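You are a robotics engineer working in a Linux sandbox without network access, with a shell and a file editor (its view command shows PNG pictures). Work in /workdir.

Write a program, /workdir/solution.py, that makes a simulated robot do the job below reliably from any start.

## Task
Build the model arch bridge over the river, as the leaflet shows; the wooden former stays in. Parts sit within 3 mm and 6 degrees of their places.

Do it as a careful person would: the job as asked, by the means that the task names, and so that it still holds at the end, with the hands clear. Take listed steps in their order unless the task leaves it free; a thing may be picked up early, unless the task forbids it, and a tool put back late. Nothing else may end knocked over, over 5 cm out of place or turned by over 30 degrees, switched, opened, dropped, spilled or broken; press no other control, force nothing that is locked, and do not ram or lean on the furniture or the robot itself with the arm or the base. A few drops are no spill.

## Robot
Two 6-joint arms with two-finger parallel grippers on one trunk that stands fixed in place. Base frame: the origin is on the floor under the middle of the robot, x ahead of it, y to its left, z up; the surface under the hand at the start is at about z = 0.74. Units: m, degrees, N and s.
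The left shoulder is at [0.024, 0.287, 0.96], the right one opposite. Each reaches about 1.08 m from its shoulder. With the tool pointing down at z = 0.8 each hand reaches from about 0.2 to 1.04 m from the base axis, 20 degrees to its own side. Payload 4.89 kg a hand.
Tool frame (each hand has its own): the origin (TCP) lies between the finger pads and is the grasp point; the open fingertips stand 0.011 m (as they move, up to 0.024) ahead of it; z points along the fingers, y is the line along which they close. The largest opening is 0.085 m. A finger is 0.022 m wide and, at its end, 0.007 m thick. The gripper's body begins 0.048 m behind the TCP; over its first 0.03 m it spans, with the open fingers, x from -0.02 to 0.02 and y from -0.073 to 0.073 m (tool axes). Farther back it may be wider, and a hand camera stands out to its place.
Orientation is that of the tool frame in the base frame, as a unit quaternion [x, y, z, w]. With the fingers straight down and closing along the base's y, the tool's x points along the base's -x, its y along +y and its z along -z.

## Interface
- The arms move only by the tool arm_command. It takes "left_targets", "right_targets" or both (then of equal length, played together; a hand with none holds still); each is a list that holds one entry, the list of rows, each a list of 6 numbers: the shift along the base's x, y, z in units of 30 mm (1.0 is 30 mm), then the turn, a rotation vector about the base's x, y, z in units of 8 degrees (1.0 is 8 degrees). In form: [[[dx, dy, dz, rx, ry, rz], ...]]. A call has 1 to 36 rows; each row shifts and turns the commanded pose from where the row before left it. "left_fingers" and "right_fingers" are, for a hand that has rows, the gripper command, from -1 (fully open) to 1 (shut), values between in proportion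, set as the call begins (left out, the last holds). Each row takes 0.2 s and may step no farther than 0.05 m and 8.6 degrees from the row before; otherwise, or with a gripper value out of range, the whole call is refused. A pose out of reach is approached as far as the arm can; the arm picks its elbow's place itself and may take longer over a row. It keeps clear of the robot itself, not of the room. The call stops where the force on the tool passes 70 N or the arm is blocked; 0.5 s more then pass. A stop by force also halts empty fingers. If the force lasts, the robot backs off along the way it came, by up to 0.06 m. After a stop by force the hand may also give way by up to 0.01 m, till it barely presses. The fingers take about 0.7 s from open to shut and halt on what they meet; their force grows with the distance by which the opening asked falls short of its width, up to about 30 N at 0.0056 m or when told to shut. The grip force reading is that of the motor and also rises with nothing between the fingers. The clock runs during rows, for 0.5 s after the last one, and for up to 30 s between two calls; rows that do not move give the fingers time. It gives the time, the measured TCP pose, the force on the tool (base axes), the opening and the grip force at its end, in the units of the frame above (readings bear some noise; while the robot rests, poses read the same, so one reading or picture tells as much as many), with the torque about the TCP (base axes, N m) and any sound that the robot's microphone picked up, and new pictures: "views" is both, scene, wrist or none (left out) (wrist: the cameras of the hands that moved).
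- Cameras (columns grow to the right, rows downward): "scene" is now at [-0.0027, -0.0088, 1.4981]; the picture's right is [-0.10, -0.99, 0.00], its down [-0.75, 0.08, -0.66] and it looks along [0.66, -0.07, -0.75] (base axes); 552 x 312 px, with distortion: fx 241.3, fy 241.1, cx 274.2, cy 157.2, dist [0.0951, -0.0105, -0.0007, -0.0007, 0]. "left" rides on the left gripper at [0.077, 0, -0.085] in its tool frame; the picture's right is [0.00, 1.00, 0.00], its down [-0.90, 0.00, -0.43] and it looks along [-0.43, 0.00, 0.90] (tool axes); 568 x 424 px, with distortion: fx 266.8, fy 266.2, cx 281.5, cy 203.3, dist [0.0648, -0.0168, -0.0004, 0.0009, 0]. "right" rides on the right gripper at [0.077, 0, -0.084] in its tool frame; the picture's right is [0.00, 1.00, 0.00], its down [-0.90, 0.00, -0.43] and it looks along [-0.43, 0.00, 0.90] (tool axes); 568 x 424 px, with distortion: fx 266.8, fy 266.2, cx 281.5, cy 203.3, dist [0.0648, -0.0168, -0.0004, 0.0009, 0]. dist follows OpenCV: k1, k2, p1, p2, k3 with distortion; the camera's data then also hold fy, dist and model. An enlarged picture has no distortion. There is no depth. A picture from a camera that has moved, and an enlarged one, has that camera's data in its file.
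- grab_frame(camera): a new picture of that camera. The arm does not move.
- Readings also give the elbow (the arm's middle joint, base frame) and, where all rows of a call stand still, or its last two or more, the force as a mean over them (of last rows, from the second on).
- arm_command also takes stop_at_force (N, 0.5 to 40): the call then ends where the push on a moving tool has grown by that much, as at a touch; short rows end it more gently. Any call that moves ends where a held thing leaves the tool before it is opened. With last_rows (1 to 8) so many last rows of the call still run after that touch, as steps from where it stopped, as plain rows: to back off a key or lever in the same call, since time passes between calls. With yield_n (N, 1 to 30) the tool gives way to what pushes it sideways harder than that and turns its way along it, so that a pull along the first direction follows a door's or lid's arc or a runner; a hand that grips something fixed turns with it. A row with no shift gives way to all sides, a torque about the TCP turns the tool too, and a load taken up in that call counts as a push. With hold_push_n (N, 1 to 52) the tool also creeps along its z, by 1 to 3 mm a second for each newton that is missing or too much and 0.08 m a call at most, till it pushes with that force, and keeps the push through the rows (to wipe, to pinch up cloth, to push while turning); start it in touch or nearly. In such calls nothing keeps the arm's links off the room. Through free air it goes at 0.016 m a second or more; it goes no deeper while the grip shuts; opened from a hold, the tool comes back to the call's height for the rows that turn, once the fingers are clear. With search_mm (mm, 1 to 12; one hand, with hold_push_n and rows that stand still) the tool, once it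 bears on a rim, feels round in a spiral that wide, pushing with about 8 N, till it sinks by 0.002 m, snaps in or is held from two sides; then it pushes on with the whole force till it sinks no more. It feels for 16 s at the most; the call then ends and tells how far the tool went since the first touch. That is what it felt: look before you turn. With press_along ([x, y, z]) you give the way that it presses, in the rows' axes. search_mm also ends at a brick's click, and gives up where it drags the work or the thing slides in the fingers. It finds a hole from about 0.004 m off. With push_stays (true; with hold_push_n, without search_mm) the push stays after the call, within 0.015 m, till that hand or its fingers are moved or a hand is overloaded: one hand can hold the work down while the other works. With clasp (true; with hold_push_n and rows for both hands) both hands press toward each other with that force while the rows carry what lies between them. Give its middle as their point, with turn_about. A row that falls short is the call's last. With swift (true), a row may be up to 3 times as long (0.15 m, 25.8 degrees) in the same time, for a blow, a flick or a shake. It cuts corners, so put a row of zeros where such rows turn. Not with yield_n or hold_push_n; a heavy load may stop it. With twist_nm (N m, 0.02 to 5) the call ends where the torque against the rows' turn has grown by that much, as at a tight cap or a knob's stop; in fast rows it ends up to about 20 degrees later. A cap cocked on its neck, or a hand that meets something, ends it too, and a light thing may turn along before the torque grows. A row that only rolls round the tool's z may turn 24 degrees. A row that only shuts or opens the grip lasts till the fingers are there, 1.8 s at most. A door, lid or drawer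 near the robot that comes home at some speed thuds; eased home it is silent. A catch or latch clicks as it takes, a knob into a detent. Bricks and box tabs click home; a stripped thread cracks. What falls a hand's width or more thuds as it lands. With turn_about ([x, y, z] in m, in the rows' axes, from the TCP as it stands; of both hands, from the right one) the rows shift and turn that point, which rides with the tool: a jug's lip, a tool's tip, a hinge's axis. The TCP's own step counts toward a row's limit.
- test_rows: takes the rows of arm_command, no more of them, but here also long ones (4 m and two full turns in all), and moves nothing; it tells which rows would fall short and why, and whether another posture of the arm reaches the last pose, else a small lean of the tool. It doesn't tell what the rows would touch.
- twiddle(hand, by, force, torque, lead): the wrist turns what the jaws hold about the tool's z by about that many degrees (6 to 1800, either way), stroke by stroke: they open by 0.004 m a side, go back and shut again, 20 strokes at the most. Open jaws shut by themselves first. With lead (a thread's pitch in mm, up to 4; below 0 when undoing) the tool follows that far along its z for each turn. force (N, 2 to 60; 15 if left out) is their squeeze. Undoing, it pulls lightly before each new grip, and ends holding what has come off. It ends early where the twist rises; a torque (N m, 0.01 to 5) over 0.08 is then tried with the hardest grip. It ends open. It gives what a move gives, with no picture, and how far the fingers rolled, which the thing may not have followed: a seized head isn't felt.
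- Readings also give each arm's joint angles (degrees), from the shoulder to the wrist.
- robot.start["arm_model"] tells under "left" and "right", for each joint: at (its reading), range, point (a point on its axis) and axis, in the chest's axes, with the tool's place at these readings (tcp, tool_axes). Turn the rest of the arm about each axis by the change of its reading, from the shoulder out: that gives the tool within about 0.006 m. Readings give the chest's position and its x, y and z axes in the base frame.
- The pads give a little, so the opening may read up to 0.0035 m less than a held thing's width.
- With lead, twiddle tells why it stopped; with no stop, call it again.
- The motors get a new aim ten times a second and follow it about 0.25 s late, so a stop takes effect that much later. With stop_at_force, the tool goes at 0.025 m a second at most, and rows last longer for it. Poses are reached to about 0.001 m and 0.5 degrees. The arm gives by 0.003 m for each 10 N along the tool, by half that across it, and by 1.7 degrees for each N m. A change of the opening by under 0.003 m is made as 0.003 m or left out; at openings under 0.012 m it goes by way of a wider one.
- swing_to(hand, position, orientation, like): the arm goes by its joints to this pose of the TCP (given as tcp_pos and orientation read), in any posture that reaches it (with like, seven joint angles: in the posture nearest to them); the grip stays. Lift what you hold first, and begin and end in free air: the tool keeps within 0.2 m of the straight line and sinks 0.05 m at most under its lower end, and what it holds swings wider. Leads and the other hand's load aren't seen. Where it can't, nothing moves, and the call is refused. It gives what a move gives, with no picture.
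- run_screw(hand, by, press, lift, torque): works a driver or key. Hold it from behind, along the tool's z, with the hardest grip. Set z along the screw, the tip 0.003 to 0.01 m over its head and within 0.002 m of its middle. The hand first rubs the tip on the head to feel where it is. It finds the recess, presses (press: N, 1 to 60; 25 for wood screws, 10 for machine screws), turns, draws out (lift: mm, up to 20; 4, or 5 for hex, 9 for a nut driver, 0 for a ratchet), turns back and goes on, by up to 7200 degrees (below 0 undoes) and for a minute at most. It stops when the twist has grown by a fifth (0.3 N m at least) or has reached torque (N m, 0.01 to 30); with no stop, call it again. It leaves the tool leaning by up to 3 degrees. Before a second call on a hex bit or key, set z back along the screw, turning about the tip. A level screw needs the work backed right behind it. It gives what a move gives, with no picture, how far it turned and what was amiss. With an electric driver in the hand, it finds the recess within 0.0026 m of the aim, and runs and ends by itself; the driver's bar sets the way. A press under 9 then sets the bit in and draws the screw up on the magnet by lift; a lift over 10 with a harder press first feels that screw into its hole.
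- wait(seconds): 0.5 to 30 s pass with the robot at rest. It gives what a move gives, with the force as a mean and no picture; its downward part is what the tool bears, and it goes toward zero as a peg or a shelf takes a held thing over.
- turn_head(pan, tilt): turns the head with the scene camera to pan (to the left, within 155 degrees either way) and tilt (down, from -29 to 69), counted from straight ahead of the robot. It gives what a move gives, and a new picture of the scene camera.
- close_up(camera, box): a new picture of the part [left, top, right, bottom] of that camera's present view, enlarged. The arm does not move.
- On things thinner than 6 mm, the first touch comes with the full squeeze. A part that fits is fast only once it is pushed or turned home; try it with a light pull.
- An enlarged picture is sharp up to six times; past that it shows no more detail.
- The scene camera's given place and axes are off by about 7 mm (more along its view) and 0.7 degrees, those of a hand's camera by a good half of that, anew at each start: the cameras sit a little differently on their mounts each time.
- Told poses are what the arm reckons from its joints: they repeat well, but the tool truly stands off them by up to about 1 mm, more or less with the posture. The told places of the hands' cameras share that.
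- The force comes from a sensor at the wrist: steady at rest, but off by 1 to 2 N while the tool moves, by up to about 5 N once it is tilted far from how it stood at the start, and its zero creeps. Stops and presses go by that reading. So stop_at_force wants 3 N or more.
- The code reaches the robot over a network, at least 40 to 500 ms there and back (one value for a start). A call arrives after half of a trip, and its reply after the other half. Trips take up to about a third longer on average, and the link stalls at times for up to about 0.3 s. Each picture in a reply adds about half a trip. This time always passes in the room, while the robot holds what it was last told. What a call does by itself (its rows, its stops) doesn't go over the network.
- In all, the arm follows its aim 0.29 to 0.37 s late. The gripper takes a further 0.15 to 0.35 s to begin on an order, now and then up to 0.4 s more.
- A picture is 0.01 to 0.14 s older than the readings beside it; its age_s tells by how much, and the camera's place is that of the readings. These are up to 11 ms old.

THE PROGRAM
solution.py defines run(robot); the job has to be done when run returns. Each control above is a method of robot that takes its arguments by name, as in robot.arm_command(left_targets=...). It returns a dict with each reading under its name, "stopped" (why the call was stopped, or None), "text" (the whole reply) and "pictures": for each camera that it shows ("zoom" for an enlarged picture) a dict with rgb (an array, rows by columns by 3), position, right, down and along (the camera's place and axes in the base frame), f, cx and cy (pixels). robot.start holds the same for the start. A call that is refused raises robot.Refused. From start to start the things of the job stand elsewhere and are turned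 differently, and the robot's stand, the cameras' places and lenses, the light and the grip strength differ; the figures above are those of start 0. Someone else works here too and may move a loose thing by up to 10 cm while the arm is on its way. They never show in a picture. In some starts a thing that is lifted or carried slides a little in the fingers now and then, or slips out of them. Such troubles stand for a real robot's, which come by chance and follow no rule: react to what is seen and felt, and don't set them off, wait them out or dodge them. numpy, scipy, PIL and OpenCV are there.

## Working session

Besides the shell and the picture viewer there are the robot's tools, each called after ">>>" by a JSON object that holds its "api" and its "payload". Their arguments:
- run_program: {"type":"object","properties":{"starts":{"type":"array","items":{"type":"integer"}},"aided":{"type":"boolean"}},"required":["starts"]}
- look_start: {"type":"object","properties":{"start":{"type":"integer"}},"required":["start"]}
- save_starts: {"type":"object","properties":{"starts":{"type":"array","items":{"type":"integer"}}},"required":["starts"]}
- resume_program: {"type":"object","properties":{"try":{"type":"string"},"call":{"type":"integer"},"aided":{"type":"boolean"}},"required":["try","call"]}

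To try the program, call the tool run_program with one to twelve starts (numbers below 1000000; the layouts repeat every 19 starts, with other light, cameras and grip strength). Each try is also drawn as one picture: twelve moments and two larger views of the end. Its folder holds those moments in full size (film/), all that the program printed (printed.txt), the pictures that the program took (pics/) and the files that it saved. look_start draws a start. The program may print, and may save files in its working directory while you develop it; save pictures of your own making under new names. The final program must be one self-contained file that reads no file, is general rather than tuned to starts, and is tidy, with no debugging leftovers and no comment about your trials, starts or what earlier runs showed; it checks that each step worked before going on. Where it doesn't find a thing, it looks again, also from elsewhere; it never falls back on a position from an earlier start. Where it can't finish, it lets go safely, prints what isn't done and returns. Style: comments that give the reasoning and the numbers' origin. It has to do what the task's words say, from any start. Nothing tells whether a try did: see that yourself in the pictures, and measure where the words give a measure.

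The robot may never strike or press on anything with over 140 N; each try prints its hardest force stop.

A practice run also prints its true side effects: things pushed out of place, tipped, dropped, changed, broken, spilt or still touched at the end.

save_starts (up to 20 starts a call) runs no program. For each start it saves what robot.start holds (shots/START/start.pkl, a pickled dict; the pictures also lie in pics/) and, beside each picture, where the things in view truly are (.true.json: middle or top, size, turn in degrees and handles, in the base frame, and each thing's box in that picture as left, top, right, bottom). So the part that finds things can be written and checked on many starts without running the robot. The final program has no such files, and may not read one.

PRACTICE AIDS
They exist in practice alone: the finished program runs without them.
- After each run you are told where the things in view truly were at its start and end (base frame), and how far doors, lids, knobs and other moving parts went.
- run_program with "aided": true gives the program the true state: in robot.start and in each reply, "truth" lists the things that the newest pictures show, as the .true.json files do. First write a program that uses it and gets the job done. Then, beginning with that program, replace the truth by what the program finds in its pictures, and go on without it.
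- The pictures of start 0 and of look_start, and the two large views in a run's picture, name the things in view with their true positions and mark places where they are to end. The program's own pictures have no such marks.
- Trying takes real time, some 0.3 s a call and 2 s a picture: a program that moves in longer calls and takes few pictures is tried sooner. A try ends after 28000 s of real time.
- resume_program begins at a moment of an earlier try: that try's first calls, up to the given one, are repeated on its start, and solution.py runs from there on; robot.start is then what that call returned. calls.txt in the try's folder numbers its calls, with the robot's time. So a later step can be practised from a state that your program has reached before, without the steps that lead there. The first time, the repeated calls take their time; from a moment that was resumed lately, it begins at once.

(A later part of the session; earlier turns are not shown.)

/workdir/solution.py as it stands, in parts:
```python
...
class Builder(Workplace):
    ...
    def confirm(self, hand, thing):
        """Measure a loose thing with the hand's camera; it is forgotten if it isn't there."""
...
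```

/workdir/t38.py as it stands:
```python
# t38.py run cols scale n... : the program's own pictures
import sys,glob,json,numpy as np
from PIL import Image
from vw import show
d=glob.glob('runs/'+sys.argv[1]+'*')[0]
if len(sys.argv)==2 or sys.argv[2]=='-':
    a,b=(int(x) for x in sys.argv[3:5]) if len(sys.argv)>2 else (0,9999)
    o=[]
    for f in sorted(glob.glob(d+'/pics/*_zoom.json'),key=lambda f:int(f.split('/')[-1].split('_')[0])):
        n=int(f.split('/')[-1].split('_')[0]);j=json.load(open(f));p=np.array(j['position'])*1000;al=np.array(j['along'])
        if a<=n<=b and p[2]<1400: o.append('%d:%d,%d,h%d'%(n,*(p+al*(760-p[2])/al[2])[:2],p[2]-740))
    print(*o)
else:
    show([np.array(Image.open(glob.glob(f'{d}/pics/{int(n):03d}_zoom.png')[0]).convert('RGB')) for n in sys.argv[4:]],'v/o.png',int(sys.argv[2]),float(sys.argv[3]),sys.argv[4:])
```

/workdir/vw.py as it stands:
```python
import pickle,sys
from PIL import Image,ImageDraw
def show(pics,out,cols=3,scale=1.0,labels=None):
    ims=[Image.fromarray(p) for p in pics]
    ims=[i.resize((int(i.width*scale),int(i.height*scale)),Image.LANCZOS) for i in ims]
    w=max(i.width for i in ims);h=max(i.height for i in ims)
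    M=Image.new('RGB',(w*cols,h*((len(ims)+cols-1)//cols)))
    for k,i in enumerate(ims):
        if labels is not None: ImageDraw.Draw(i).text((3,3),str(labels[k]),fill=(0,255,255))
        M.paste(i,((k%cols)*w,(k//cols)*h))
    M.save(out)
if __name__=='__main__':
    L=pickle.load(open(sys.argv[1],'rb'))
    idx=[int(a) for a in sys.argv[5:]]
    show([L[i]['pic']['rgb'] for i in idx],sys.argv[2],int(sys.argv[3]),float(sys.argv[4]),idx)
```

```bash
cd /workdir && python3 t38.py 036_start103 - 420 760 | tr ' ' '\n' | awk -F: '{if($2!=p)printf "%s ",$0;p=$2}'; echo; sed -n 420,800p solution.py
```

```text
428:755,119,h242 431:637,-140,h149 436:737,91,h238 445:735,81,h260 448:739,410,h150 453:775,144,h237 461:775,156,h259 464:490,-86,h222 472:840,-55,h358 478:845,-16,h344 493:860,177,h432 499:844,53,h422 505:756,421,h431 515:755,-182,h430 522:580,249,h430 528:577,-8,h429 535:839,75,h294 541:838,25,h292 548:806,125,h359 554:797,89,h358 564:534,39,h244 572:792,211,h200 580:797,210,h224 583:819,69,h180 586:848,100,h358 594:854,63,h344 606:861,178,h431 614:846,52,h424 621:757,422,h431 628:757,-181,h431 635:580,249,h431 641:578,-10,h430 648:841,96,h292 654:845,63,h279 661:820,69,h181 663:848,102,h358 669:856,64,h344 682:862,178,h431 688:845,51,h422 694:757,425,h431 701:755,-180,h429 709:579,249,h431 715:579,-8,h430 721:842,95,h294 727:847,62,h279 738:862,177,h431 745:845,52,h422 751:755,421,h431 760:757,-180,h431 

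    def pixels(self, local):
        """The pixels of points that are given in the camera's axes."""
        return local[..., :2] * (self.f / local[..., 2:].clip(1)) + self.centre

    def project(self, points):
        return self.pixels(apply(inv(self.camera), points))

    def contains(self, pixels, border=3):
        return ((pixels > border) & (pixels < np.subtract(self.rgb.shape[1::-1], border + 1))).all(-1)

    def scale(self, point):
        """Pixels per mm at a point."""
        return self.f / max(apply(inv(self.camera), point)[2], 1)

    def sees(self, points, things):
        """Which points lie in the picture with none of the things in front of them."""
        seen = self.contains(self.project(points)) & ~screened(points, self.eye, things)
        for solids, place in self.screens:
            back = inv(place)
            seen[seen] = ~hidden(solids, apply(back, points[seen]), apply(back, self.eye))
        return seen


def sample(image, pixels):
    pixels = np.asarray(pixels, np.float32)
    return cv2.remap(image, pixels[..., 0], pixels[..., 1], cv2.INTER_LINEAR,
                     borderMode=cv2.BORDER_REPLICATE)


def stitched(views):
    """One view from enlargements that were taken from the same place."""
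    if len(views) == 1:
        return views[0]
    f = min(view.f for view in views)
    corners = np.vstack([(np.array([(0, 0), view.rgb.shape[1::-1]]) - view.centre) * f / view.f
                         for view in views])
    centre, size = -corners.min(0), tuple(np.ptp(corners, axis=0).astype(int))
    rgb = np.zeros(size[::-1] + (3,), np.float32)
    for view in views:
        warp = np.c_[np.eye(2) * f / view.f, centre - view.centre * f / view.f]
        cv2.warpAffine(view.rgb, warp, size, rgb, cv2.INTER_LINEAR, cv2.BORDER_TRANSPARENT)
    return View(rgb, views[0].camera, f, centre, views[0].screens)


# ------------------------------------------------------ fitting to the edges

@dataclass
class Edges:
    """Edge samples of a thing and the pixels at which a picture shows them."""
    points: np.ndarray   # in the thing's frame
    pixels: np.ndarray
    across: np.ndarray   # the edge's normal in the picture
    found: np.ndarray
    trust: np.ndarray
    scale: float         # pixels per mm


def find_edges(view, thing, others, reach):
    """Look for a step of colour up to `reach` mm across each visible edge sample."""
    shape, scale = thing.shape, view.scale(thing.middle)
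    chosen = np.flatnonzero(shape.showing(apply(inv(thing.pose), view.eye) - shape.edges))
    chosen = chosen[view.sees(apply(thing.pose, shape.edges[chosen]), [thing, *others])]
    if not len(chosen):
        return None
    points = shape.edges[chosen]
    pixels = view.project(apply(thing.pose, points))
    along = unit(view.project(apply(thing.pose, points + shape.ways[chosen])) - pixels)
    across = along[:, ::-1] * (-1, 1)
    reach = max(reach * scale, 1.5)
    # More blur at a longer reach wipes out mortar lines and keeps true steps.
    blur = max(0.9, reach / 4)
    steps = np.arange(-np.ceil(reach + 3 * blur), np.ceil(reach + 3 * blur) + 0.1, 0.5)
    line = pixels[:, None] + across[:, None] * steps[:, None]
    profile = np.mean([sample(view.rgb, line + along[:, None] * side * max(1, scale / 2))
                       for side in range(-2, 3)], axis=0)
    profile /= profile.mean((1, 2), keepdims=True) + 25  # as much weight in shadow as in light
    slope = norm(gaussian_filter1d(profile, 2 * blur, axis=1, order=1), axis=2) * 5 * blur
    peaks = (slope >= np.roll(slope, 1, 1)) & (slope >= np.roll(slope, -1, 1)) & (abs(steps) <= reach)
    best = (slope * peaks * np.exp(-(steps / reach) ** 2)).argmax(1).clip(1, len(steps) - 2)
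    before, peak, after = (slope[np.arange(len(best)), best + k] for k in (-1, 0, 1))
    offset = steps[best] + 0.25 * ((after - before) / (2 * peak - before - after + 1e-9)).clip(-2, 2)
    # Grain alone gives steps of about 4 %. Shadows blur the edges on the table.
    found = peaks.any(1) & (peak > 0.05)
    trust = found * (peak / 0.15).clip(0, 1)
    trust *= np.where(apply(thing.pose, points)[:, 2] < TABLE + 2.5, 0.3, 1)
    return Edges(points, pixels + across * offset[:, None], across, found, trust, scale)


def fit(arrange, spread, others=(), reaches=(4, 2.5, 1.5, 1, 0.7)):
    """Fit parameters, expected at zero within `spread`, to the edges in pictures.

    arrange(parameters) gives (view, camera pose, thing) for each thing in each
    picture. Returns the parameters and the share of the edges that agree.
    """
    spread = np.asarray(spread, float)
    values, support = np.zeros(len(spread)), 0.0

    def misses(trial):
        return np.concatenate([
            ((view.pixels(apply(inv(camera) @ thing.pose, edges.points)) - edges.pixels)
             * edges.across).sum(1) for (view, camera, thing), edges in zip(arrange(trial), found) if edges])

    for reach in reaches:
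        arranged, found = arrange(values), []
        for view, camera, thing in arranged:
            view.camera = camera
            company = [other for shown, _, other in arranged if shown is view and other is not thing]
            found.append(find_edges(view, thing, [*others, *company], reach))
        if not any(found):
            return values, 0.0
        trust, good, scale = (np.concatenate(column) for column in zip(*[
            (edges.trust, edges.found, np.full(len(edges.found), edges.scale)) for edges in found if edges]))
        # Errors of model and lens are shared between neighbouring samples, so a
        # sample counts as good to no better than 0.7 mm or a pixel.
        noise, tolerance = np.maximum(0.7 * scale, 1), np.maximum(reach / 3 * scale, 0.5)
        start, origin = misses(values), values
        slopes = np.array([(misses(values + step) - start) * 100
                           for step in np.diag(spread / 100)]).T
        for _ in range(5):
            miss = start + slopes @ ((values - origin) / spread)
            weighted = slopes.T * trust / noise ** 2 / (1 + (miss / tolerance) ** 2)
            values = values - spread * np.linalg.solve(
                weighted @ slopes + np.eye(len(spread)), weighted @ miss + values / spread)
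        support = np.mean(good & (np.abs(misses(values)) < np.maximum(0.6 * scale, 1)))
    for view, camera, _ in arrange(values):
        view.camera = camera
    return values, support


def fitted(views, thing, others, spread, frame=None, **options):
    """The thing moved onto its edges, by about `spread` along and about the frame's axes.

    The default frame has the robot's axes and lies in the thing's middle.
    """
    frame = pose(thing.middle) if frame is None else frame
    local = inv(frame) @ thing.pose
    values, support = fit(
        lambda change: [(view, view.camera, Thing(thing.shape, frame @ nudge(change) @ local)) for view in views],
        spread, [other for other in others if other is not thing], **options)
    return Thing(thing.shape, frame @ nudge(values) @ local, support)


def best_fit(views, thing, others, spread, frame, leaps):
    """The best of the fits that begin at leaps from a thing's pose, since one fit reaches only 4 mm.

    A leap is three shifts and three turns in the frame, all in mm at the thing's far end.
    """
    local, best = inv(frame) @ thing.pose, Thing(thing.shape, thing.pose, -1)
    arms = [norm(np.cross(apply(local, thing.shape.corners), axis), axis=1).max() for axis in (X, Y, Z)]
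    for leap in sorted(leaps, key=norm):
        guess = frame @ nudge(np.r_[leap[:3], np.degrees(np.divide(leap[3:], arms))]) @ local
        seen = fitted(views, Thing(thing.shape, guess), others, spread, frame)
        seen.score -= 0.004 * apart(seen, thing)
        best = max(best, seen, key=lambda each: each.score)
        if best.score > 0.87:  # bricks and grain lend a wrong fit up to 0.82
            break
    return best


def refound(views, thing, others):
    """A thing that should be in its seat, where the pictures show it."""
    leaps = [size * axis for axis in np.eye(6) for size in (5, -5, 10, -10)]
    leaps = [np.zeros(6)] + [leap for leap in leaps if leap[2] >= 0]  # it can't sink into its seat
    if not thing.shape.alike:  # a tree can lean any way in its hole
        leaps += [np.r_[0, 0, 0, x, y, 0] for x in (-7, 7) for y in (-7, 7)]
    return best_fit(views, thing, others, (1.5, 1.5, 1, 3, 3, 3), thing.pose, leaps)


ON_TABLE = (5, 5, 0.01, 0.01, 0.01, 8)  # a spread that lets a thing slide and turn only


def nearby(views, thing, others):
    """A loose thing where the pictures show it, within about 8 mm."""
    leaps = [np.zeros(6)] + [size * np.eye(6)[axis] for axis in (0, 1, 5) for size in (5, -5)]
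    return best_fit(views, thing, others, ON_TABLE, pose(thing.middle), leaps)


# ---------------------------------------------------------- finding things

# A tone is (redness, blueness, brightness) in log units against the mat's grey,
# which takes out each camera's cast. These are the tones of upward faces,
# followed by the scatter of the first two; both were read off pictures of the kit.
TONES = {
    "bark": (0.25, -0.05, -0.55, 0.20, 0.20), "brick": (0.65, -0.28, -0.20, 0.18, 0.12),
    "cream": (0.13, -0.24, 0.50, 0.05, 0.05), "grass": (-0.14, -0.75, 0.10, 0.07, 0.17),
    "leaf": (-0.40, -1.05, 0.20, 0.11, 0.28), "print": (0.14, -0.15, 0.30, 0.10, 0.10),
    "river": (-0.30, 0.13, -0.10, 0.07, 0.08), "road": (0.10, -0.05, -0.05, 0.05, 0.05),
    "stone": (0.19, -0.23, 0.37, 0.06, 0.06), "tile": (0.60, -0.46, -0.10, 0.10, 0.11),
    "wood": (0.27, -0.44, 0.20, 0.07, 0.10), "white": (0.13, -0.14, 0.48, 0.05, 0.04),
    "mat": (0.00, 0.00, 0.00, 0.04, 0.04), "green mat": (-0.13, -0.24, 0.09, 0.06, 0.06)}
MATERIALS = list(TONES)
GROUND = ("white", "mat", "green mat")


def tones_of(rgb, grey):
    red, green, blue = np.moveaxis(np.log((rgb + 10) / (grey + 10)), -1, 0)
    # Shade is warmer than light; the terms in green cancel that.
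    return np.stack([red - 0.87 * green, blue - 1.14 * green, green], -1).astype(np.float32)


def grey_in(view, points):
    """The mat's colour: the bluest of what shows at points that lie mostly on it."""
    pixels = view.project(points[view.sees(points, [])])
    colours = sample(cv2.blur(view.rgb, (3, 3)), pixels[None])[0]
    blueness = (colours[:, 2] + 10) / (colours[:, 0] + 10)
    return np.median(colours[blueness >= np.median(blueness)], axis=0)


def likelihood(tones, material, shaded):
    """How dense a material's tones are here. Upright faces are darker and vary more."""
    red, blue, bright, *scatter = TONES[material]
    scatter = np.float32(scatter + [0.3 if shaded else 0.2])
    miss = ((tones - np.float32([red, blue, bright - 0.6 * shaded])) / scatter) ** 2
    return (1 + miss.sum(-1) / 7) ** -5 / scatter.prod()


@functools.lru_cache(None)
def outline(shape, sight):
    """The edge samples and coloured spots that show from a direction, well shuffled."""
    sight, shuffle = unit(np.array(sight, float)), np.random.default_rng(0).permutation
    edges = np.flatnonzero(shape.showing(sight))
    spots = np.flatnonzero((shape.normals @ sight > 0.25) & np.array(shape.materials, bool))
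    edges = shuffle(edges[~hidden(shape.solids, shape.edges[edges], sight * 1e4)])
    spots = shuffle(spots[~hidden(shape.solids, shape.spots[spots], sight * 1e4)])
    return edges, spots, np.array([MATERIALS.index(shape.materials[spot]) for spot in spots], int)


def leading(scores, places, count):
    """The best tries, only a few from each 24 mm cell, so that one clear thing can't crowd out the rest."""
    order = np.argsort(-scores)
    cells = (places[order, :2] // 24) @ (1000, 1)
    by_cell = np.argsort(cells, kind="stable")
    rank = np.empty(len(order), int)
    rank[by_cell] = np.arange(len(order)) - np.searchsorted(cells[by_cell], cells[by_cell])
    return order[rank < count // 20][:count]


def distinct(things, count):
    """The first things that lie over 10 mm apart."""
    chosen = []
    for thing in things:
        if all(apart(thing, other) > 10 for other in chosen):
            chosen.append(thing)
        if len(chosen) == count:
            break
    return chosen


class Finder:
    """Searches one picture for things, round about a point."""

    PIXELS_PER_MM = 0.8  # enough for the smallest part; smooths the bricks' pattern away

    def __init__(self, view, grey, about):
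        self.view = view
        factor = min(1.0, self.PIXELS_PER_MM / view.scale(about))
        rgb = cv2.resize(view.rgb, None, fx=factor, fy=factor, interpolation=cv2.INTER_AREA)
        self.small = View(rgb, view.camera, view.f * factor, (view.centre + 0.5) * factor - 0.5)
        smooth = cv2.GaussianBlur(rgb, (0, 0), 1.0)
        tones = tones_of(smooth, grey)
        # A material's share of a pixel, against bare ground and an even spread of other tones.
        ground = sum(likelihood(tones, name, False) for name in GROUND) / 5
        self.shares = self._packed(1 / (1 + (12 + ground * (name not in GROUND)) / likelihood(tones, name, shaded))
                                   for name in MATERIALS for shaded in (False, True))
        # Steps of colour, sorted into 8 directions and widened for each grid of the search.
        dx, dy = (cv2.Sobel(np.log(smooth + 25), cv2.CV_32F, *order) / 8 for order in ((1, 0), (0, 1)))
        twice = np.arctan2(2 * (dx * dy).sum(-1), (dx * dx - dy * dy).sum(-1))
        strength = np.sqrt((dx * dx + dy * dy).sum(-1))
        ridge = strength > 0.75 * cv2.dilate(strength, np.ones((3, 3)))
        strength = ridge * ((strength - 0.01) / 0.03).clip(0, 1)
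        steps = self._packed(strength * (-np.cos(twice - k * np.pi / 4)).clip(0) ** 3 for k in range(8))
        self.steps = {grid: cv2.dilate(steps, np.ones((size, size)))
                      for grid, size in ((8, 7), (4, 5), (2, 3), (1, 1))}
        for maps in (self.shares, *self.steps.values()):
            maps[[0, -1]] = maps[:, [0, -1]] = 51  # what lies outside the picture counts as 0.2

    @staticmethod
    def _packed(layers):
        """Layers of values from 0 to 1, as bytes to save memory."""
        return np.stack([np.rint(255 * layer).astype(np.uint8) for layer in layers], -1)

    def _look_up(self, maps, pixels, layers):
        column, row = (np.rint(pixels[..., k]).clip(0, maps.shape[1 - k] - 1).astype(np.int32) for k in (0, 1))
        return maps[row, column, layers] / np.float32(255)

    def rate(self, shape, poses, grid, count):
        """For each pose, how well edges and colours match, from 0 to 1."""
        local = inv(self.view.camera).astype(np.float32) @ poses
        sights = -np.einsum("nij,ni->nj", local[:, :3, :3], local[:, :3, 3]) - shape.middle
        sights = np.rint(4 * unit(sights)).astype(int)
        keys = sights @ (100, 10, 1)
        ratings = np.zeros(len(poses))
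        for key in np.unique(keys):
            group = np.flatnonzero(keys == key)
            edges, spots, materials = (part[:count] for part in outline(shape, tuple(sights[group[0]])))
            if not len(spots):
                continue
            points = np.vstack([shape.edges[edges], shape.edges[edges] + shape.ways[edges], shape.spots[spots]])
            placed = points.astype(np.float32) @ local[group, :3, :3].transpose(0, 2, 1) + local[group, None, :3, 3]
            here, ahead, flat = np.split(self.small.pixels(placed), [len(edges), 2 * len(edges)], axis=1)
            way = np.rint(np.arctan2(*np.moveaxis(ahead - here, -1, 0)[::-1]) * 8 / np.pi).astype(np.int32) % 8
            shaded = poses[group, 2, :3] @ shape.normals[spots].T < 0.6
            ratings[group] = (self._look_up(self.steps[grid], here, way).mean(1)
                              * self._look_up(self.shares, flat, 2 * materials + shaded).mean(1))
        return ratings

    def candidates(self, shape, rest, places, count):
        """The best distinct poses of a thing that lies as `rest` over places on an 8 mm grid."""
        arm = norm(apply(rest, shape.corners)[:, :2], axis=1).max()
        upright = rest[2, 2] > 0.99
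        span = (2 * np.pi / shape.alike if shape.alike else 0) if upright else 2 * np.pi
        yaws = np.arange(0, span, 8 / arm) if span else np.zeros(1)
        tries = np.c_[np.repeat(places, len(yaws), axis=0), np.tile(yaws, len(places))]
        around = np.array([(x, y, 0, yaw / arm) for x in (-1, 1) for y in (-1, 1)
                           for yaw in ((-1, 1) if span else (0,))])

        def poses(batch):
            turned = np.tile(np.eye(4, dtype=np.float32), (len(batch), 1, 1))
            turned[:, 0, 0] = turned[:, 1, 1] = np.cos(batch[:, 3])
            turned[:, 1, 0], turned[:, 0, 1] = np.sin(batch[:, 3]), -np.sin(batch[:, 3])
            turned[:, :3, 3] = batch[:, :3]
            return turned @ rest.astype(np.float32)

        for grid, samples, keep in ((8, 20, 1200), (4, 50, 300), (2, 100, 2400)):
            scores = np.concatenate([self.rate(shape, poses(batch), grid, samples)
                                     for batch in np.array_split(tries, len(tries) // 50000 + 1)])
            order = leading(scores, tries, keep)
            best = [Thing(shape, place.astype(float)) for place in poses(tries[order])]
            tries = (tries[order, None] + around * grid / 4).reshape(-1, 4)
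        return distinct(best, count)

    def judged(self, thing, others):
        """How well the picture bears a thing out, and how much of the thing it can show."""
        shape, view = thing.shape, self.view
        sight = tuple(np.rint(8 * unit(apply(inv(thing.pose), view.eye) - shape.middle)))
        _, spots, materials = (part[:300] for part in outline(shape, sight))
        found = find_edges(view, thing, others, 2)
        if not found or not len(spots):
            return 0.0, 0.0
        miss = ((view.project(apply(thing.pose, found.points)) - found.pixels) * found.across).sum(1)
        agree = found.found & (np.abs(miss) < max(0.8 * found.scale, 1))
        points = apply(thing.pose, shape.spots[spots])
        shaded = shape.normals[spots] @ thing.pose[2, :3] < 0.6
        shares = self._look_up(self.shares, self.small.project(points), 2 * materials + shaded)
        seen = view.sees(points, others)
        return agree.mean() * np.sqrt(shares[seen].sum() / max(seen.sum(), 1)), seen.mean()


# True things score 0.65 to 0.95, or less if half hidden. Chance likenesses reach 0.4 among upright
# poses, 0.58 among all those in which a thing can fall, and 0.7 for the plain keystone on plain stone.
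LIKELY, CONVINCING, CERTAIN = 0.45, 0.6, 0.75


def refitted(finders, thing, others):
    """Each picture's own fit of a thing, since the cameras disagree by a mm or two."""
    return [fitted([finder.view], thing, others, np.multiply(ON_TABLE, 0.4), reaches=(3, 2, 1))
            for finder in finders]


def verdict(finders, copies, others):
    """How well the pictures bear out their fits of a thing, and how many whole views of it they add up to."""
    scores, seen = np.array([finder.judged(copy, others) for finder, copy in zip(finders, copies)]).T
    return scores @ seen / max(seen.sum(), 1e-3), seen.sum()


def right_way_up(finders, thing, known):
    """The deck and the parapets have the same outline when upturned; their marks tell them apart."""
    if thing.shape not in (DECK, PARAPET):
        return thing

    def evidence(way):
        edges = sum(way.shape.showing(apply(inv(way.pose), finder.view.eye)).sum() for finder in finders)
        return (verdict(finders, refitted(finders, way, known), known)[0] - 0.4) * edges

    middle = thing.shape.middle
    return max(thing, Thing(thing.shape, thing.pose @ shift(*middle) @ turn(X * 180) @ shift(*-middle)), key=evidence)


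def slid_out(finders, wedge, others):
    """A covered wedge where the pictures show it. It can move only across the bridge."""
```

```bash
cd /workdir && sed -n 812,935p solution.py; python3 t38.py 036_start103 4 .68 464 472 478 499 535 541 583 648
```

```text
def has_room(thing, known):
    """Whether a thing could be there beside the known ones. The models lack their holes, up to 9.5 mm deep."""
    for other in known:
        local = apply(inv(other.pose), np.vstack([thing.middle, thing.corners]))
        if overlap(thing, other, 10) or outside(other.shape.solids, local[0]) < 0:
            return False
        if other.shape is BASE:  # too thin for that test, so each corner has to stay over its floor
            holes = norm(np.c_[abs(local[:, 0]) - 92, local[:, 1] + 54], axis=1) < 9
            floor = np.select([holes, ~over_base(local, -4), abs(local[:, 1]) < 26], [4, 0, 8], 13.5)
            if (local[:, 2] < floor - 5).any():
                return False
    return True


def propped(thing, known, table):
    """Whether a thing's middle lies over what it touches, give or take the errors of seeing."""
    cloud = thing.cloud
    gaps = [outside(other.shape.solids, apply(inv(other.pose), cloud)) for other in known
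            if norm(other.middle - thing.middle) < other.shape.radius + thing.shape.radius + 6]
    contacts = cloud[np.min([cloud[:, 2] - table, *gaps], axis=0) < 6]
    return ((contacts - thing.middle) @ circle(0, 0, 0, 1, 8).T).max(0, initial=-9).min() > -8


def flat_offers(finders, shape, number, places, known, fallen):
    """What each picture takes for things of a shape that lie flat on the table or the base."""
    offers = []
    for base in (thing for thing in known if fallen and thing.shape is BASE):
        places = places + 13.5 * Z * over_base(apply(inv(base.pose), places), 0)[:, None]
    for finder in finders:
        shown = places[finder.view.contains(finder.view.project(places))]
        for rest in (rests(shape) if fallen else [np.eye(4)]) if len(shown) else ():
            for thing in finder.candidates(shape, rest, shown, 2 * number + 3):
                if not any(overlap(thing, other) for other in known):
                    thing = fitted([finder.view], thing, known, ON_TABLE, reaches=(5, 3, 2, 1))
                    if finder.judged(thing, known)[0] > 0.3 and all(apart(thing, other) > 4 for other in offers):
                        offers.append(thing)
    return offers


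def drops(shape, places, known, count, random):
    """Random poses in which a shape, let down over the places, first touches one of the known things."""
    corner, cloud = places.min(0)[:2] - 250, np.vstack([thing.cloud for thing in known])
    heights = np.full((500, 500), places[0, 2], np.float32)

    def cells(points):
        return tuple(np.moveaxis(((points[..., :2] - corner) / 4).astype(np.int32).clip(0, 499), -1, 0))

    np.maximum.at(heights, cells(cloud), cloud[:, 2])
    heights = cv2.morphologyEx(heights, cv2.MORPH_CLOSE, np.ones((3, 3)))
    places = places[KDTree(cloud[:, :2]).query(places[:, :2])[0] < shape.radius]
    if not len(places):
        return np.empty((0, 4, 4))
    # Most lie nearly as they would on a level top.
    leans = unit(random.normal(size=(count, 3)) * (1, 1, 0)) * random.uniform(size=(count, 1)) ** 2
    turns = (Rotation.from_rotvec(leans) * Rotation.from_rotvec(random.uniform(0, 2 * np.pi, (count, 1)) * Z)
             * Rotation.from_matrix(np.array(rests(shape))[:, :3, :3])[random.integers(len(rests(shape)), size=count)])
    poses = np.tile(np.eye(4, dtype=np.float32), (count, 1, 1))
    poses[:, :3, :3] = turns.as_matrix()
    poses[:, :3, 3] = random.choice(places, count) + random.uniform(-4, 4, (count, 3)) - turns.apply(shape.middle)
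    hull = random.permutation(shape.cloud)[:50].astype(np.float32)
    for batch in np.array_split(poses, 15):
        points = hull @ batch[:, :3, :3].transpose(0, 2, 1) + batch[:, None, :3, 3]
        batch[:, 2, 3] += (heights[cells(points)] - points[..., 2]).max(1)
    return poses


def askew_offers(finders, shape, places, known):
    """What the pictures together take for a thing on or against others: random drops, bettered step by step."""
    random = np.random.default_rng(0)
    props = [thing for thing in known if thing.shape is not LEAFLET]  # that is too steep to bear anything
    poses = drops(shape, places, props, 150000, random)
    if not len(poses):
        return []
    for grid, samples, change in ((8, 20, 5), (8, 30, 4), (4, 40, 3), (4, 50, 2), (2, 70, 1.5), (2, 100, 1)):
        scores = sum(finder.rate(shape, poses, grid, samples) for finder in finders)
        middles = poses[:, :3, :3] @ shape.middle + poses[:, :3, 3]
        order = leading(scores, middles, 1000)
        best = [Thing(shape, poses[k].astype(float)) for k in order]
        order = np.repeat(order, 15)
        # A slim thing can roll far about its length before that shows.
        arms = [norm(np.cross(shape.corners - shape.middle, axis), axis=1).max() for axis in (X, Y, Z)]
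        changes = random.normal(0, change, (len(order), 6)) * (np.arange(len(order)) % 15 > 0)[:, None]
        poses = poses[order]
        poses[:, :3, :3] = poses[:, :3, :3] @ Rotation.from_rotvec(changes[:, 3:] / arms).as_matrix()
        poses[:, :3, 3] = middles[order] + changes[:, :3] - poses[:, :3, :3] @ shape.middle
    possible = (thing for thing in best if has_room(thing, known) and propped(thing, props, places[0, 2]))
    return [fitted([finder.view for finder in finders], thing, known, (3, 3, 3, 6, 6, 6), reaches=(5, 3, 2, 1))
            for thing in distinct(possible, 12)]


def search(finders, wanted, places, known, fallen=False):
    """Find up to wanted[shape] things of each shape over the places, clear of the known things.

    All pictures judge each offer. The finders come sharpest first.
    """
    offers, found = [], []
    for shape, number in wanted.items():
        offers += flat_offers(finders, shape, number, places, known, fallen)
        if fallen and len(finders) > 1:
            offers += askew_offers(finders, shape, places, known)
    offers = [right_way_up(finders, thing, known) if fallen else thing for thing in offers if has_room(thing, known)]
    copies = {thing: refitted(finders, thing, known) for thing in offers}

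    def judge(thing):
        score, shown = verdict(finders, copies[thing], known + found)
        thing.score = score * np.sqrt(min(shown, 1))  # a glimpse proves less than a whole view

    for thing in offers:
        judge(thing)
    while offers:
        # Big things go first: a corner of one can pass for a small thing, but not the other way.
        best = max(offers, key=lambda thing: (thing.score - 0.35) * np.sqrt(thing.shape.radius))
        offers.remove(best)
        if best.score > LIKELY and sum(thing.shape is best.shape for thing in found) < wanted[best.shape]:
            found.append(best)
            offers = [thing for thing in offers if not overlap(thing, best)]
            for thing in offers:
                if norm(thing.middle - best.middle) < best.shape.radius + 150:
                    judge(thing)
    return found


def grid(frame, xs, ys, step=8):
    """Points on a frame's floor."""
```

View /workdir/v/o.png

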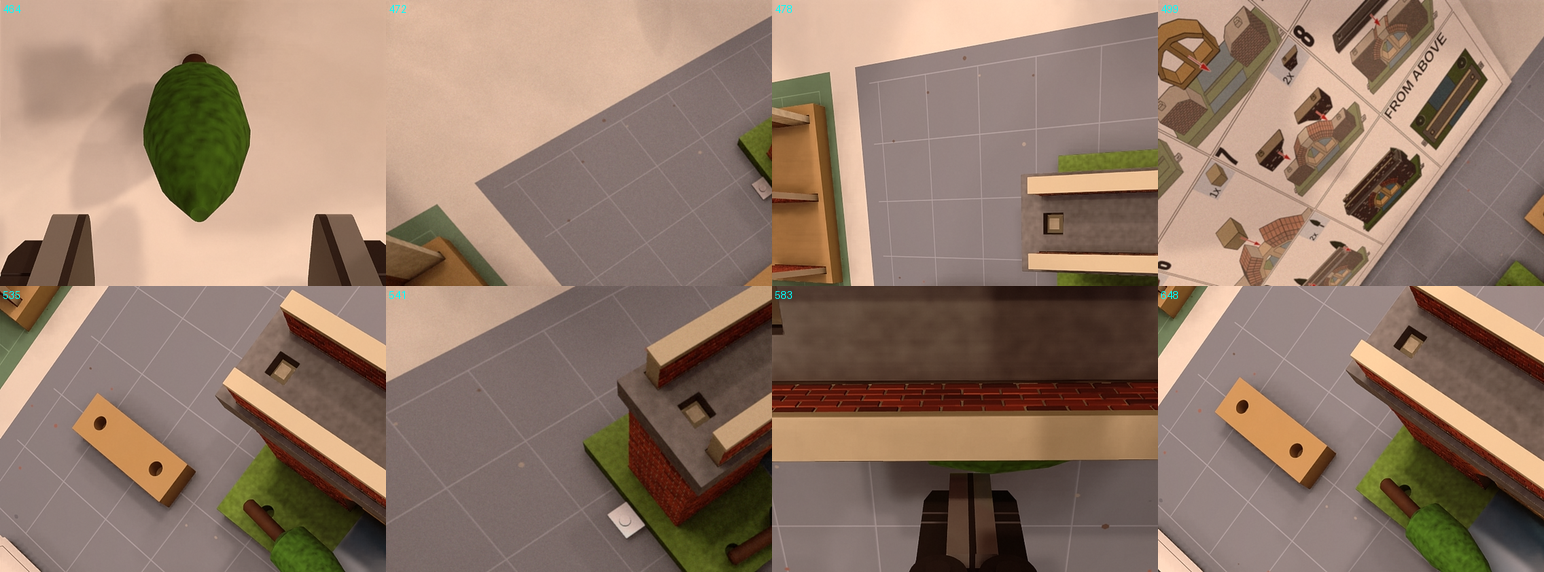

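```bash
cd /workdir
cat t45.py; cat phys.py | head -70; cat t42.py; sed -n 935,1150p solution.py
```

```text
# t45.py seed a b | seed:idx ... : planner on simulated falls, till the part is seated
from t44 import *
def resettle(b):
    for t in b.loose:
        if lean(t)>1 or t.corners[:,2].min()>742: t.pose=fall(t,b.things(t)).pose
def pushed(b,t,tool,slide):
    sh=gripper(0).shape;L=norm(slide);u=unit(slide)*100
    def pusher(s):
        if s*100>L: return None,None
        return Thing(FINGERS,shift(*u*s)@tool),u
    t.pose=fall(t,b.things(t),steps=int(L/100/.002)+500,pusher=pusher).pose
FINGERS=Shape('f',gripper(0).parts[:4],lambda p,n:None)
def play(key,verbose=False):
    b,t=state(key);n=len(b.built);o=[];shape=t.shape;l0=lean(t);r0=rest_of(t);on=b.on_model(t);t0=time.time()
    b.loose=[x for x in b.loose if x is t or x.shape is not shape] if os.environ.get('ONLY','1')=='1' else b.loose
    res='LONG';b.setbacks=1
    for k in range(12):
        seats=b.open_steps()[0][1];part=next(x for x in b.loose if x.shape is shape)
        if any(in_seat(part,Thing(shape,s)) for s in seats): res='ok';break
        a=next(filter(None,b.choices(shape,seats)),None)
        if not a and b.setbacks<4: b.setbacks+=1;o.append('none');continue
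        if not a: res='DEAD';break
        f=a.func.__name__
        if f=='hand_over':
            x,side,give,op,place,take=a.args;b.loose.remove(x);o.append('HO');h=b.hands[-side];h.aim=place@inv(take.grip);opt=[Grasp(None,take.grip,take.width)],[(0,-side)];T=Thing(x.shape,place)
            m=b.to_seat([T],seats,b.things(),opt) or b.to_table(T,np.inf,b.things(),opt)
            if not m: res='NOPUT';break
        elif f=='drag':
            x=a.args[0];x.pose=a.args[-1];o.append('drag'+('' if x.shape is shape else '-'+x.shape.name[:4]));x.pose=fall(x,b.things(x)).pose;resettle(b);continue
        elif f=='push':
            x,side,tool,slide=a.args;p=x.middle;pushed(b,x,tool,slide);o.append('push'+('' if x.shape is shape else '-'+x.shape.name[:4])+f'{norm(slide):.0f}/{norm(x.middle-p):.0f}');resettle(b);b.setbacks+=1;continue
        else: m=a.args[0];b.loose.remove(m.thing)
        if any(m.goal is x for x in seats): res='ok';o.append(f'seat{m.cost:.0f}');break
        x=settle(m.thing.shape,m.put@m.grasp.grip);b.loose.append(x);o.append('table'+('' if x.shape is shape else '-'+x.shape.name[:4]));resettle(b)
    print(key,res,shape.name[-7:].strip(),f'r{r0} l{l0:.0f}','ON' if on else '-',*o,f'{time.time()-t0:.0f}s',flush=True);return b
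if __name__=='__main__':
    for key in (sys.argv[1:] if ':' in sys.argv[1] else [f'{sys.argv[1]}:{i}' for i in range(int(sys.argv[2]),int(sys.argv[3]))]): play(key)
# phys.py : one rigid body falling among static things (implicit penalty contacts), for offline planner tests
from t13 import *
@functools.lru_cache(None)
def body(shape):
    lo,hi=shape.corners.min(0),shape.corners.max(0);P=block(*[np.arange(a+.7,b,1.5) for a,b in zip(lo,hi)]);P=P[outside(shape.solids,P)<0]
    c=P.mean(0);Q=P-c;I=np.eye(3)*(Q**2).sum(1).mean()-Q.T@Q/len(Q)
    return c,I
@functools.lru_cache(None)
def probes(shape):
    P=np.vstack([shape.corners,shape.edges]);_,k=np.unique((P/(3 if shape is not TREE else 4)).round(),axis=0,return_index=True)
    return np.vstack([shape.corners if shape is not TREE else shape.corners[::2],P[k]])
def inside(solids,P,m):
    for F in solids:
        H=P@F[:,:3].T+F[:,3];j=H.argmax(1);d=H[np.arange(len(P)),j];k=np.flatnonzero(d<m)
        if len(k): yield k,d[k],F[j[k],:3]
def fall(thing,others,v=np.zeros(6),steps=700,dt=.002,mu=.5,pusher=None,table=740):
    sh=thing.shape;c,I=body(sh);R=thing.pose[:3,:3].copy();x=apply(thing.pose,c);v=np.array(v,float);P0=probes(sh);calm=0
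    O=[(o,inv(o.pose),apply(o.pose,probes(o.shape)),o.corners.min(0)-3,o.corners.max(0)+3,np.zeros(3)) for o in others]
    for s in range(steps):
        T=pose(x-R@c,R);P=apply(T,P0);lo,hi=P.min(0)-3,P.max(0)+3;m=min(2.5,.3+dt*(norm(v[:3])+norm(v[3:])*sh.radius))
        C=[];k=np.flatnonzero(P[:,2]<table+m)
        if len(k): C.append((P[k],P[k,2]-table,np.tile(Z,(len(k),1)),np.zeros((len(k),3))))
        extra=[]
        if pusher:
            o,u=pusher(s*dt)
            if o: extra=[(o,inv(o.pose),apply(o.pose,probes(o.shape)),o.corners.min(0)-3,o.corners.max(0)+3,u)];calm=0
        for o,back,Q,a,b,u in O+extra:
            if (a>hi).any() or (b<lo).any(): continue
            p=P[((P>a)&(P<b)).all(1)]
            for k,d,n in inside(o.shape.solids,apply(back,p),m): C.append((p[k],d,n@o.pose[:3,:3].T,np.tile(u,(len(k),1))))
            q=Q[((Q>lo)&(Q<hi)).all(1)]
            for k,d,n in inside(sh.solids,(q-T[:3,3])@R,m): C.append((q[k],d,-n@R.T,np.tile(u,(len(k),1))))
        Iw=R@I@R.T;M=np.eye(6);M[3:,3:]=Iw;rhs=M@v+dt*np.r_[0,0,-9810,-np.cross(v[3:],Iw@v[3:])];w=np.linalg.solve(M,rhs)
        if C:
            p,d,n,u=(np.concatenate(z) for z in zip(*C));r=p-x;J=np.zeros((len(p),3,6));J[:,:,:3]=np.eye(3)
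            J[:,0,4]=r[:,2];J[:,0,5]=-r[:,1];J[:,1,3]=-r[:,2];J[:,1,5]=r[:,0];J[:,2,3]=r[:,1];J[:,2,4]=-r[:,0]
            Jn=np.einsum('ni,nij->nj',n,J);Jt=J-n[:,:,None]*Jn[:,None];un=(u*n).sum(1);ut=u-un[:,None]*n;K=3e5;ct=np.zeros(len(p));d=np.maximum(d,-.15)
            for it in range(9):
                act=d+dt*(Jn@w-un)<0
                if it>2: fn=K*(-(d+dt*(Jn@w-un))).clip(0);ct=mu*fn/np.maximum(norm(Jt@w-ut,axis=1),.3)
                A=M+dt*dt*K*Jn[act].T@Jn[act]+dt*np.einsum('n,nij,nik->jk',ct,Jt,Jt)
                w=np.linalg.solve(A,rhs+dt*K*Jn[act].T@(-d[act]+dt*un[act])+dt*np.einsum('n,nij,ni->j',ct,Jt,ut))
        v=w;x=x+dt*v[:3];R=cv2.Rodrigues(v[3:]*dt)[0]@R
        calm=calm+1 if norm(v[:3])+norm(v[3:])*sh.radius<2 else 0
        if calm>25: break
    return Thing(sh,pose(x-R@c,R))
ORDER=[(sh,k,j) for k,(sh,se) in enumerate(STEPS) for j in range(len(se))]
def scene(layout,stage):
    fx=fixtures(layout);b=Builder(Fake());b.base=fx[0];b.fixtures=fx;b.loose=true_things(layout);b.lay_out()
    for sh,k,j in ORDER[:stage]:
        b.loose.remove(next(t for t in b.loose if t.shape is sh));b.built.append(Thing(sh,b.steps[k][1][j]))
    sh,k,j=ORDER[stage];return b,next(t for t in b.loose if t.shape is sh),b.steps[k][1][j]
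def gap(t,others):
    return min(min(outside(o.shape.solids,apply(inv(o.pose),t.cloud)).min(),outside(t.shape.solids,apply(inv(t.pose),o.cloud)).min()) for o in others if norm(o.middle-t.middle)<o.shape.radius+t.shape.radius+500)
def lean(t):
    up=t.pose[2,:3]
    if not t.shape.alike: up=np.array([-norm(up[:2]),0,up[2]])
    return angle_between(up,rests(t.shape)[rest_of(t)][2,:3])
if __name__=='__main__':
    seed,n=map(int,sys.argv[1:3]);rng=np.random.default_rng(seed);out=[];t0=time.time();tot=0
    while len(out)<n:
        L,S=int(rng.integers(19)),int(rng.integers(15));b,t,seat=scene(L,S);others=b.things(t);way=(seat[:3,3]-t.pose[:3,3])*(1,1,0)
        share=rng.uniform(0,1)**1.5;d=Thing(t.shape,shift(*way*share+rng.normal(0,15,3)*(1,1,0))@t.pose);m=d.middle
        d.pose=pose(m)@turn(Z*rng.normal(0,60*share+5))@turn(rng.normal(0,14,3))@shift(*-m)@d.pose
        if over_base(apply(inv(b.base.pose),d.middle[None]),0)[0] and rng.random()<.6: continue
        d.pose=shift(z=20)@d.pose
        while gap(d,others)<10 or d.corners[:,2].min()<750: d.pose=shift(z=10)@d.pose
        d.pose=shift(z=rng.uniform(0,40))@d.pose
        f=fall(d,others,np.r_[unit(way)*rng.uniform(0,250)+rng.normal(0,60,3),rng.normal(0,4,3)],steps=1200);tot+=1;g=gap(f,others)
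        if g<10 and g>-1.5 and -420<apply(inv(b.base.pose),f.middle)[0]<330: out.append((L,S,f.pose))
from t41 import *
f=Thing(FORMER,pickle.load(open('v/former83.pkl','rb')));b=builder([f]);sh,seats=b.open_steps()[0]
print('grasps',len(grasps(f,740)),'rest',rest_of(f))
t0=time.time();print([a and a.func.__name__ for a in b.choices(sh,seats)],time.time()-t0)
sp=loose[0];print('aside',b.aside(sp));print([(round(w[0]),w[1],w[3].round()) for w in drags(sp,b.things(sp),740)],time.time()-t0)
    """Points on a frame's floor."""
    return apply(frame, block(np.arange(xs[0], xs[1] + 1, step), np.arange(ys[0], ys[1] + 1, step), [0]))


WORKPLACE = (-420, 380), (-250, 340)  # round the base: from the rack to the table's end, and up to the leaflet
KIT = {ABUTMENT: 2, FORMER: 1, SEGMENT: 4, KEYSTONE: 1, SPANDREL: 2, DECK: 1, PARAPET: 2, TREE: 2}


# ------------------------------------------------------------ the arm's room
# The links are those of robot.start["arm_model"]; side is 1 left and -1 right.

UPPER_ARM, FOREARM, WRIST_ASIDE, WRIST_LINK, TOOL_LENGTH = 425, 392, 134, 100, 242
STRETCH = 815     # shoulder to wrist, 2 mm short of a straight elbow
SPIN_LIMIT = 172  # the last joint stops at 175 degrees
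LENS = pose((76.8, 0, -84.5), np.array([(0, 1, 0), (-0.9026, 0, -0.4305), (-0.4305, 0, 0.9026)]).T)


class Posture:
    """Where the wrist's links lie when the tool has a pose, with the elbow up."""

    def __init__(self, side, tool):
        shoulder = np.array([60, 420 * side, 960.0])
        pointing = tool[:3, 2]
        self.outer = tool[:3, 3] - TOOL_LENGTH * pointing
        x, y, _ = self.outer - shoulder
        heading = np.arctan2(y, x) + side * np.arcsin(min(1, WRIST_ASIDE / np.hypot(x, y)))
        self.hinge = np.array([-np.sin(heading), np.cos(heading), 0])
        self.link = unit(np.cross(pointing, self.hinge))
        self.inner = self.outer - WRIST_LINK * self.link
        line = self.inner + WRIST_ASIDE * side * self.hinge - shoulder
        self.stretch = norm(line)
        self.spin = np.degrees(np.arctan2(tool[:3, 1] @ self.link, -tool[:3, 0] @ self.link))
        # Nearer than 300 mm the arm folds onto itself; along the hinge the wrist is singular.
        # The wrist also has to keep off the trunk and the other arm's shoulder.
        self.possible = (300 < self.stretch < STRETCH and abs(self.spin) < SPIN_LIMIT
                         and abs(pointing @ self.hinge) < 0.93
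                         and self.outer[0] > 270 and norm(self.outer - shoulder * (1, -1, 1)) > 340)
        out = (self.stretch ** 2 + UPPER_ARM ** 2 - FOREARM ** 2) / (2 * self.stretch)
        elbow = (shoulder + out * unit(line)
                 + np.sqrt(max(UPPER_ARM ** 2 - out ** 2, 0)) * np.cross(unit(line), self.hinge))
        aside = -WRIST_ASIDE * side * self.hinge
        self.bones = np.array([(self.outer + 90 * pointing, self.outer - 15 * pointing),
                               (self.outer, self.inner - 15 * self.link),
                               (self.inner, shoulder + line), (shoulder + line, elbow),
                               (elbow, elbow + 1.25 * aside), (elbow + aside, shoulder + aside)])

    @property
    def solids(self):
        ball = 70 * unit(np.vstack([block((-1, 1), (-1, 1), (-1, 1)), np.eye(3), -np.eye(3)]))
        return [faces_of(np.vstack([start + ball, end + ball])) for start, end in self.bones]

    def room(self, points):
        """How far the points stay from the wrist and the forearm, which are 100 mm thick."""
        bones = self.bones[:4]
        start, length = bones[:, 0], bones[:, 1] - bones[:, 0]
        floor = bones[..., 2].min() - 50
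        offsets = points[points[:, 2] > floor - 30, None] - start
        along = ((offsets * length).sum(-1) / (length ** 2).sum(-1)).clip(0, 1)
        return min(norm(offsets - along[..., None] * length, axis=-1).min(initial=1e3) - 50, floor - TABLE)


def between(side, start, end, step=30.0, angle=7.0):
    """Poses from start to end, turning the way round that the last joint allows."""
    spin = Posture(side, start).spin, Posture(side, end).spin
    lean = np.degrees(norm(end[:3, 2] - start[:3, 2]))
    swing = angle_between(Posture(side, start).link, Posture(side, end).link)
    turned = norm(difference(start, end)[3:])
    if turned > 20:
        turned = min(abs(spin[1] - spin[0]) + swing + lean, 360)
    count = int(np.ceil(max(norm(end[:3, 3] - start[:3, 3]) / step, turned / angle, 1e-6)))
    poses = []
    for share in np.arange(1, count + 1) / count:
        tool = pose(start[:3, 3] + share * (end[:3, 3] - start[:3, 3]))
        if turned <= 20:
            tool[:3, :3] = turn(share * difference(start, end)[3:])[:3, :3] @ start[:3, :3]
        else:
            tool[:3, 2] = unit(start[:3, 2] + share * (end[:3, 2] - start[:3, 2]))
            tool[:3, 0] = -Posture(side, tool).link
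            tool[:3, 1] = np.cross(tool[:3, 2], tool[:3, 0])
            tool = tool @ turn(Z * (spin[0] + share * (spin[1] - spin[0])))
        poses.append(tool)
    return poses


def fingertip(opening):
    """How far the fingertips stand ahead of the TCP; they swing forward as they shut."""
    return np.interp(opening, (20, 30, 43, 55, 70, 85), (24, 23.6, 22.4, 20.3, 16.5, 11))


class Gripper:
    """The hand's solids in the tool's frame, taken from pictures of it."""

    def __init__(self, opening):
        inner, tip = opening / 2, fingertip(opening)
        finger = [np.vstack([block((-11, 11), (inner, inner + 7.5), [tip]),
                             block((-11, 11), (inner, inner + 14), (tip - 8, tip - 38))]),
                  np.vstack([block((-14, 14), (inner, inner + 16), [tip - 36]),
                             block((-19.5, 19.5), (inner + 1, inner + 32), (tip - 46, tip - 58)),
                             block((-19.5, 19.5), (5, 71), [-88])])]
        body = [block((-20, 20), (-30, 30), (-92, -55)), block((-38, 38), (-43, 43), (-160, -88)),
                block((-15, 15), (-73, 73), (-104, -88)), block((-60, -35), (-16, 16), (-135, -88))]
        camera = [block((35, 70), (-6, 6), (-122, -98)), block((64, 102), (-14, 14), (-116, -80))]
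        self.parts = finger + [solid * (1, -1, 1) for solid in finger] + body + camera
        self.solids, self.corners = [faces_of(solid) for solid in self.parts], np.vstack(self.parts)
        self.faces = np.vstack(self.solids).astype(np.float32)
        self.firsts = np.cumsum([0] + [len(faces) for faces in self.solids[:-1]])

    def shape(self):
        return Shape("hand", self.parts, lambda point, normal: None)

    def room(self, tool, points):
        local = ((points - tool[:3, 3]) @ tool[:3, :3]).astype(np.float32)
        local = local[((local > (-90, -105, -190)) & (local < (132, 105, 55))).all(1)]
        heights = self.faces[:, :3] @ local.T + self.faces[:, 3:]
        return np.maximum.reduceat(heights, self.firsts).min(initial=30)

    def lowest(self, tool):
        return (self.corners @ tool[2, :3]).min() + tool[2, 3]


@functools.lru_cache(None)
def _gripper(opening):
    return Gripper(opening)


def gripper(opening):
    return _gripper(round(opening))


def cloud_of(things, near=None):
    """The things' surface points, if need be only those within the arm's sweep of a point."""
    points = np.vstack([thing.cloud for thing in things] + [np.empty((0, 3))])
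    if near is not None:
        points = points[(norm(points - near, axis=1) < 190) | (points[:, 2] > TABLE + 60)]
    return points


def room_at(side, tool, opening, points):
    """The least distance of hand and arm from the points, or -1 where the arm can't get."""
    posture = Posture(side, tool)
    return min(gripper(opening).room(tool, points), posture.room(points)) if posture.possible else -1


# ------------------------------------------------------------------ grasps

HOVER = 22  # over its seat a part is then 12 mm clear of the longest peg and the deepest hole
TILTS = (-54, -45, -34, -24, -17, -12, -8, -4, 0, 4, 8, 12, 17, 24, 34, 45, 54)


@dataclass(eq=False)
class Grasp:
    tool: np.ndarray  # where the fingers shut; None for a thing that is held already
    grip: np.ndarray  # the thing's pose in the tool's frame, once the pads have squared it
    width: float
    cost: float = 0.0


@dataclass(order=True)
class Move:
    """One carry. The fingers come in at `opening` and leave at `release`."""
    cost: float
    side: int = field(compare=False)
    thing: Thing = field(compare=False)
    grasp: Grasp = field(compare=False)
    opening: float = field(compare=False)
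    goal: np.ndarray = field(compare=False)
    put: np.ndarray = field(compare=False)
    release: float = field(compare=False)


def alike(shape, place):
    """The poses in which a shape looks as it does at `place`."""
    count = shape.alike or 24
    return [place @ turn(Z * 360 * k / count) for k in range(count)]


def lean_cost(tool):
    """A tilted tool costs, and so does a camera that sees the table at a slant."""
    tilt, slant = (angle_between(-tool[..., 2, :3], axis) for axis in (Z, LENS[:3, 2]))
    return np.where(tilt < 61, (tilt / 20) ** 2 + ((slant - 40).clip(0) / 10) ** 2, np.inf)


def raised(tool, height):
    """The tool drawn upward along the faces of its pads."""
    return shift(*height * unit(Z - tool[2, 1] * tool[:3, 1])) @ tool


def bulges(shape, width):
    """Whether a grip is on a tree's crown, which can pop out of the fingers like a pip."""
    return shape is TREE and width > 20


def cover(thing, tool, width):
    """The share of the last 22 mm of the worse pad that would bear on the thing."""
    pad = block(np.linspace(-9, 9, 5), [width / 2 - 2.5], fingertip(width) - np.linspace(1, 21, 9))
    local = inv(thing.pose) @ tool
    return min(np.mean(outside(thing.shape.solids, apply(local, pad * (1, side, 1))) < 0) for side in (1, -1))


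def grasps(thing, table):
    """The ways to pinch a thing as it lies."""
    shape, found = thing.shape, []
    for place in [thing.pose] if shape.alike else alike(shape, thing.pose)[:12]:
        for rank, (axis, width, points) in enumerate(shape.grips):
            closing = place[:3, :3] @ axis
            if abs(closing[2]) > (0.6 if shape.alike else 0.72):
                continue
            shorts = (0, 3) if bulges(shape, width) else (0, 3, 7)  # shallower grips
            # The pads right a thin thing that they meet askew by up to 3 mm.
            rolls = [0] + [roll for roll in (8, -8, 16, -16) if shape.alike and width * np.radians(abs(roll)) < 3.2]
            for way, tilt, point in itertools.product((closing, -closing), TILTS, points):
                pointing = turn(way * tilt)[:3, :3] @ unit(closing * closing[2] - Z)
                # The pads reach 11 mm past the point, or as far as leaves 2.5 mm to the table.
                spot = pose(apply(place, point), np.c_[np.cross(way, pointing), way, pointing])
                for roll, short in itertools.product(rolls, shorts):
```

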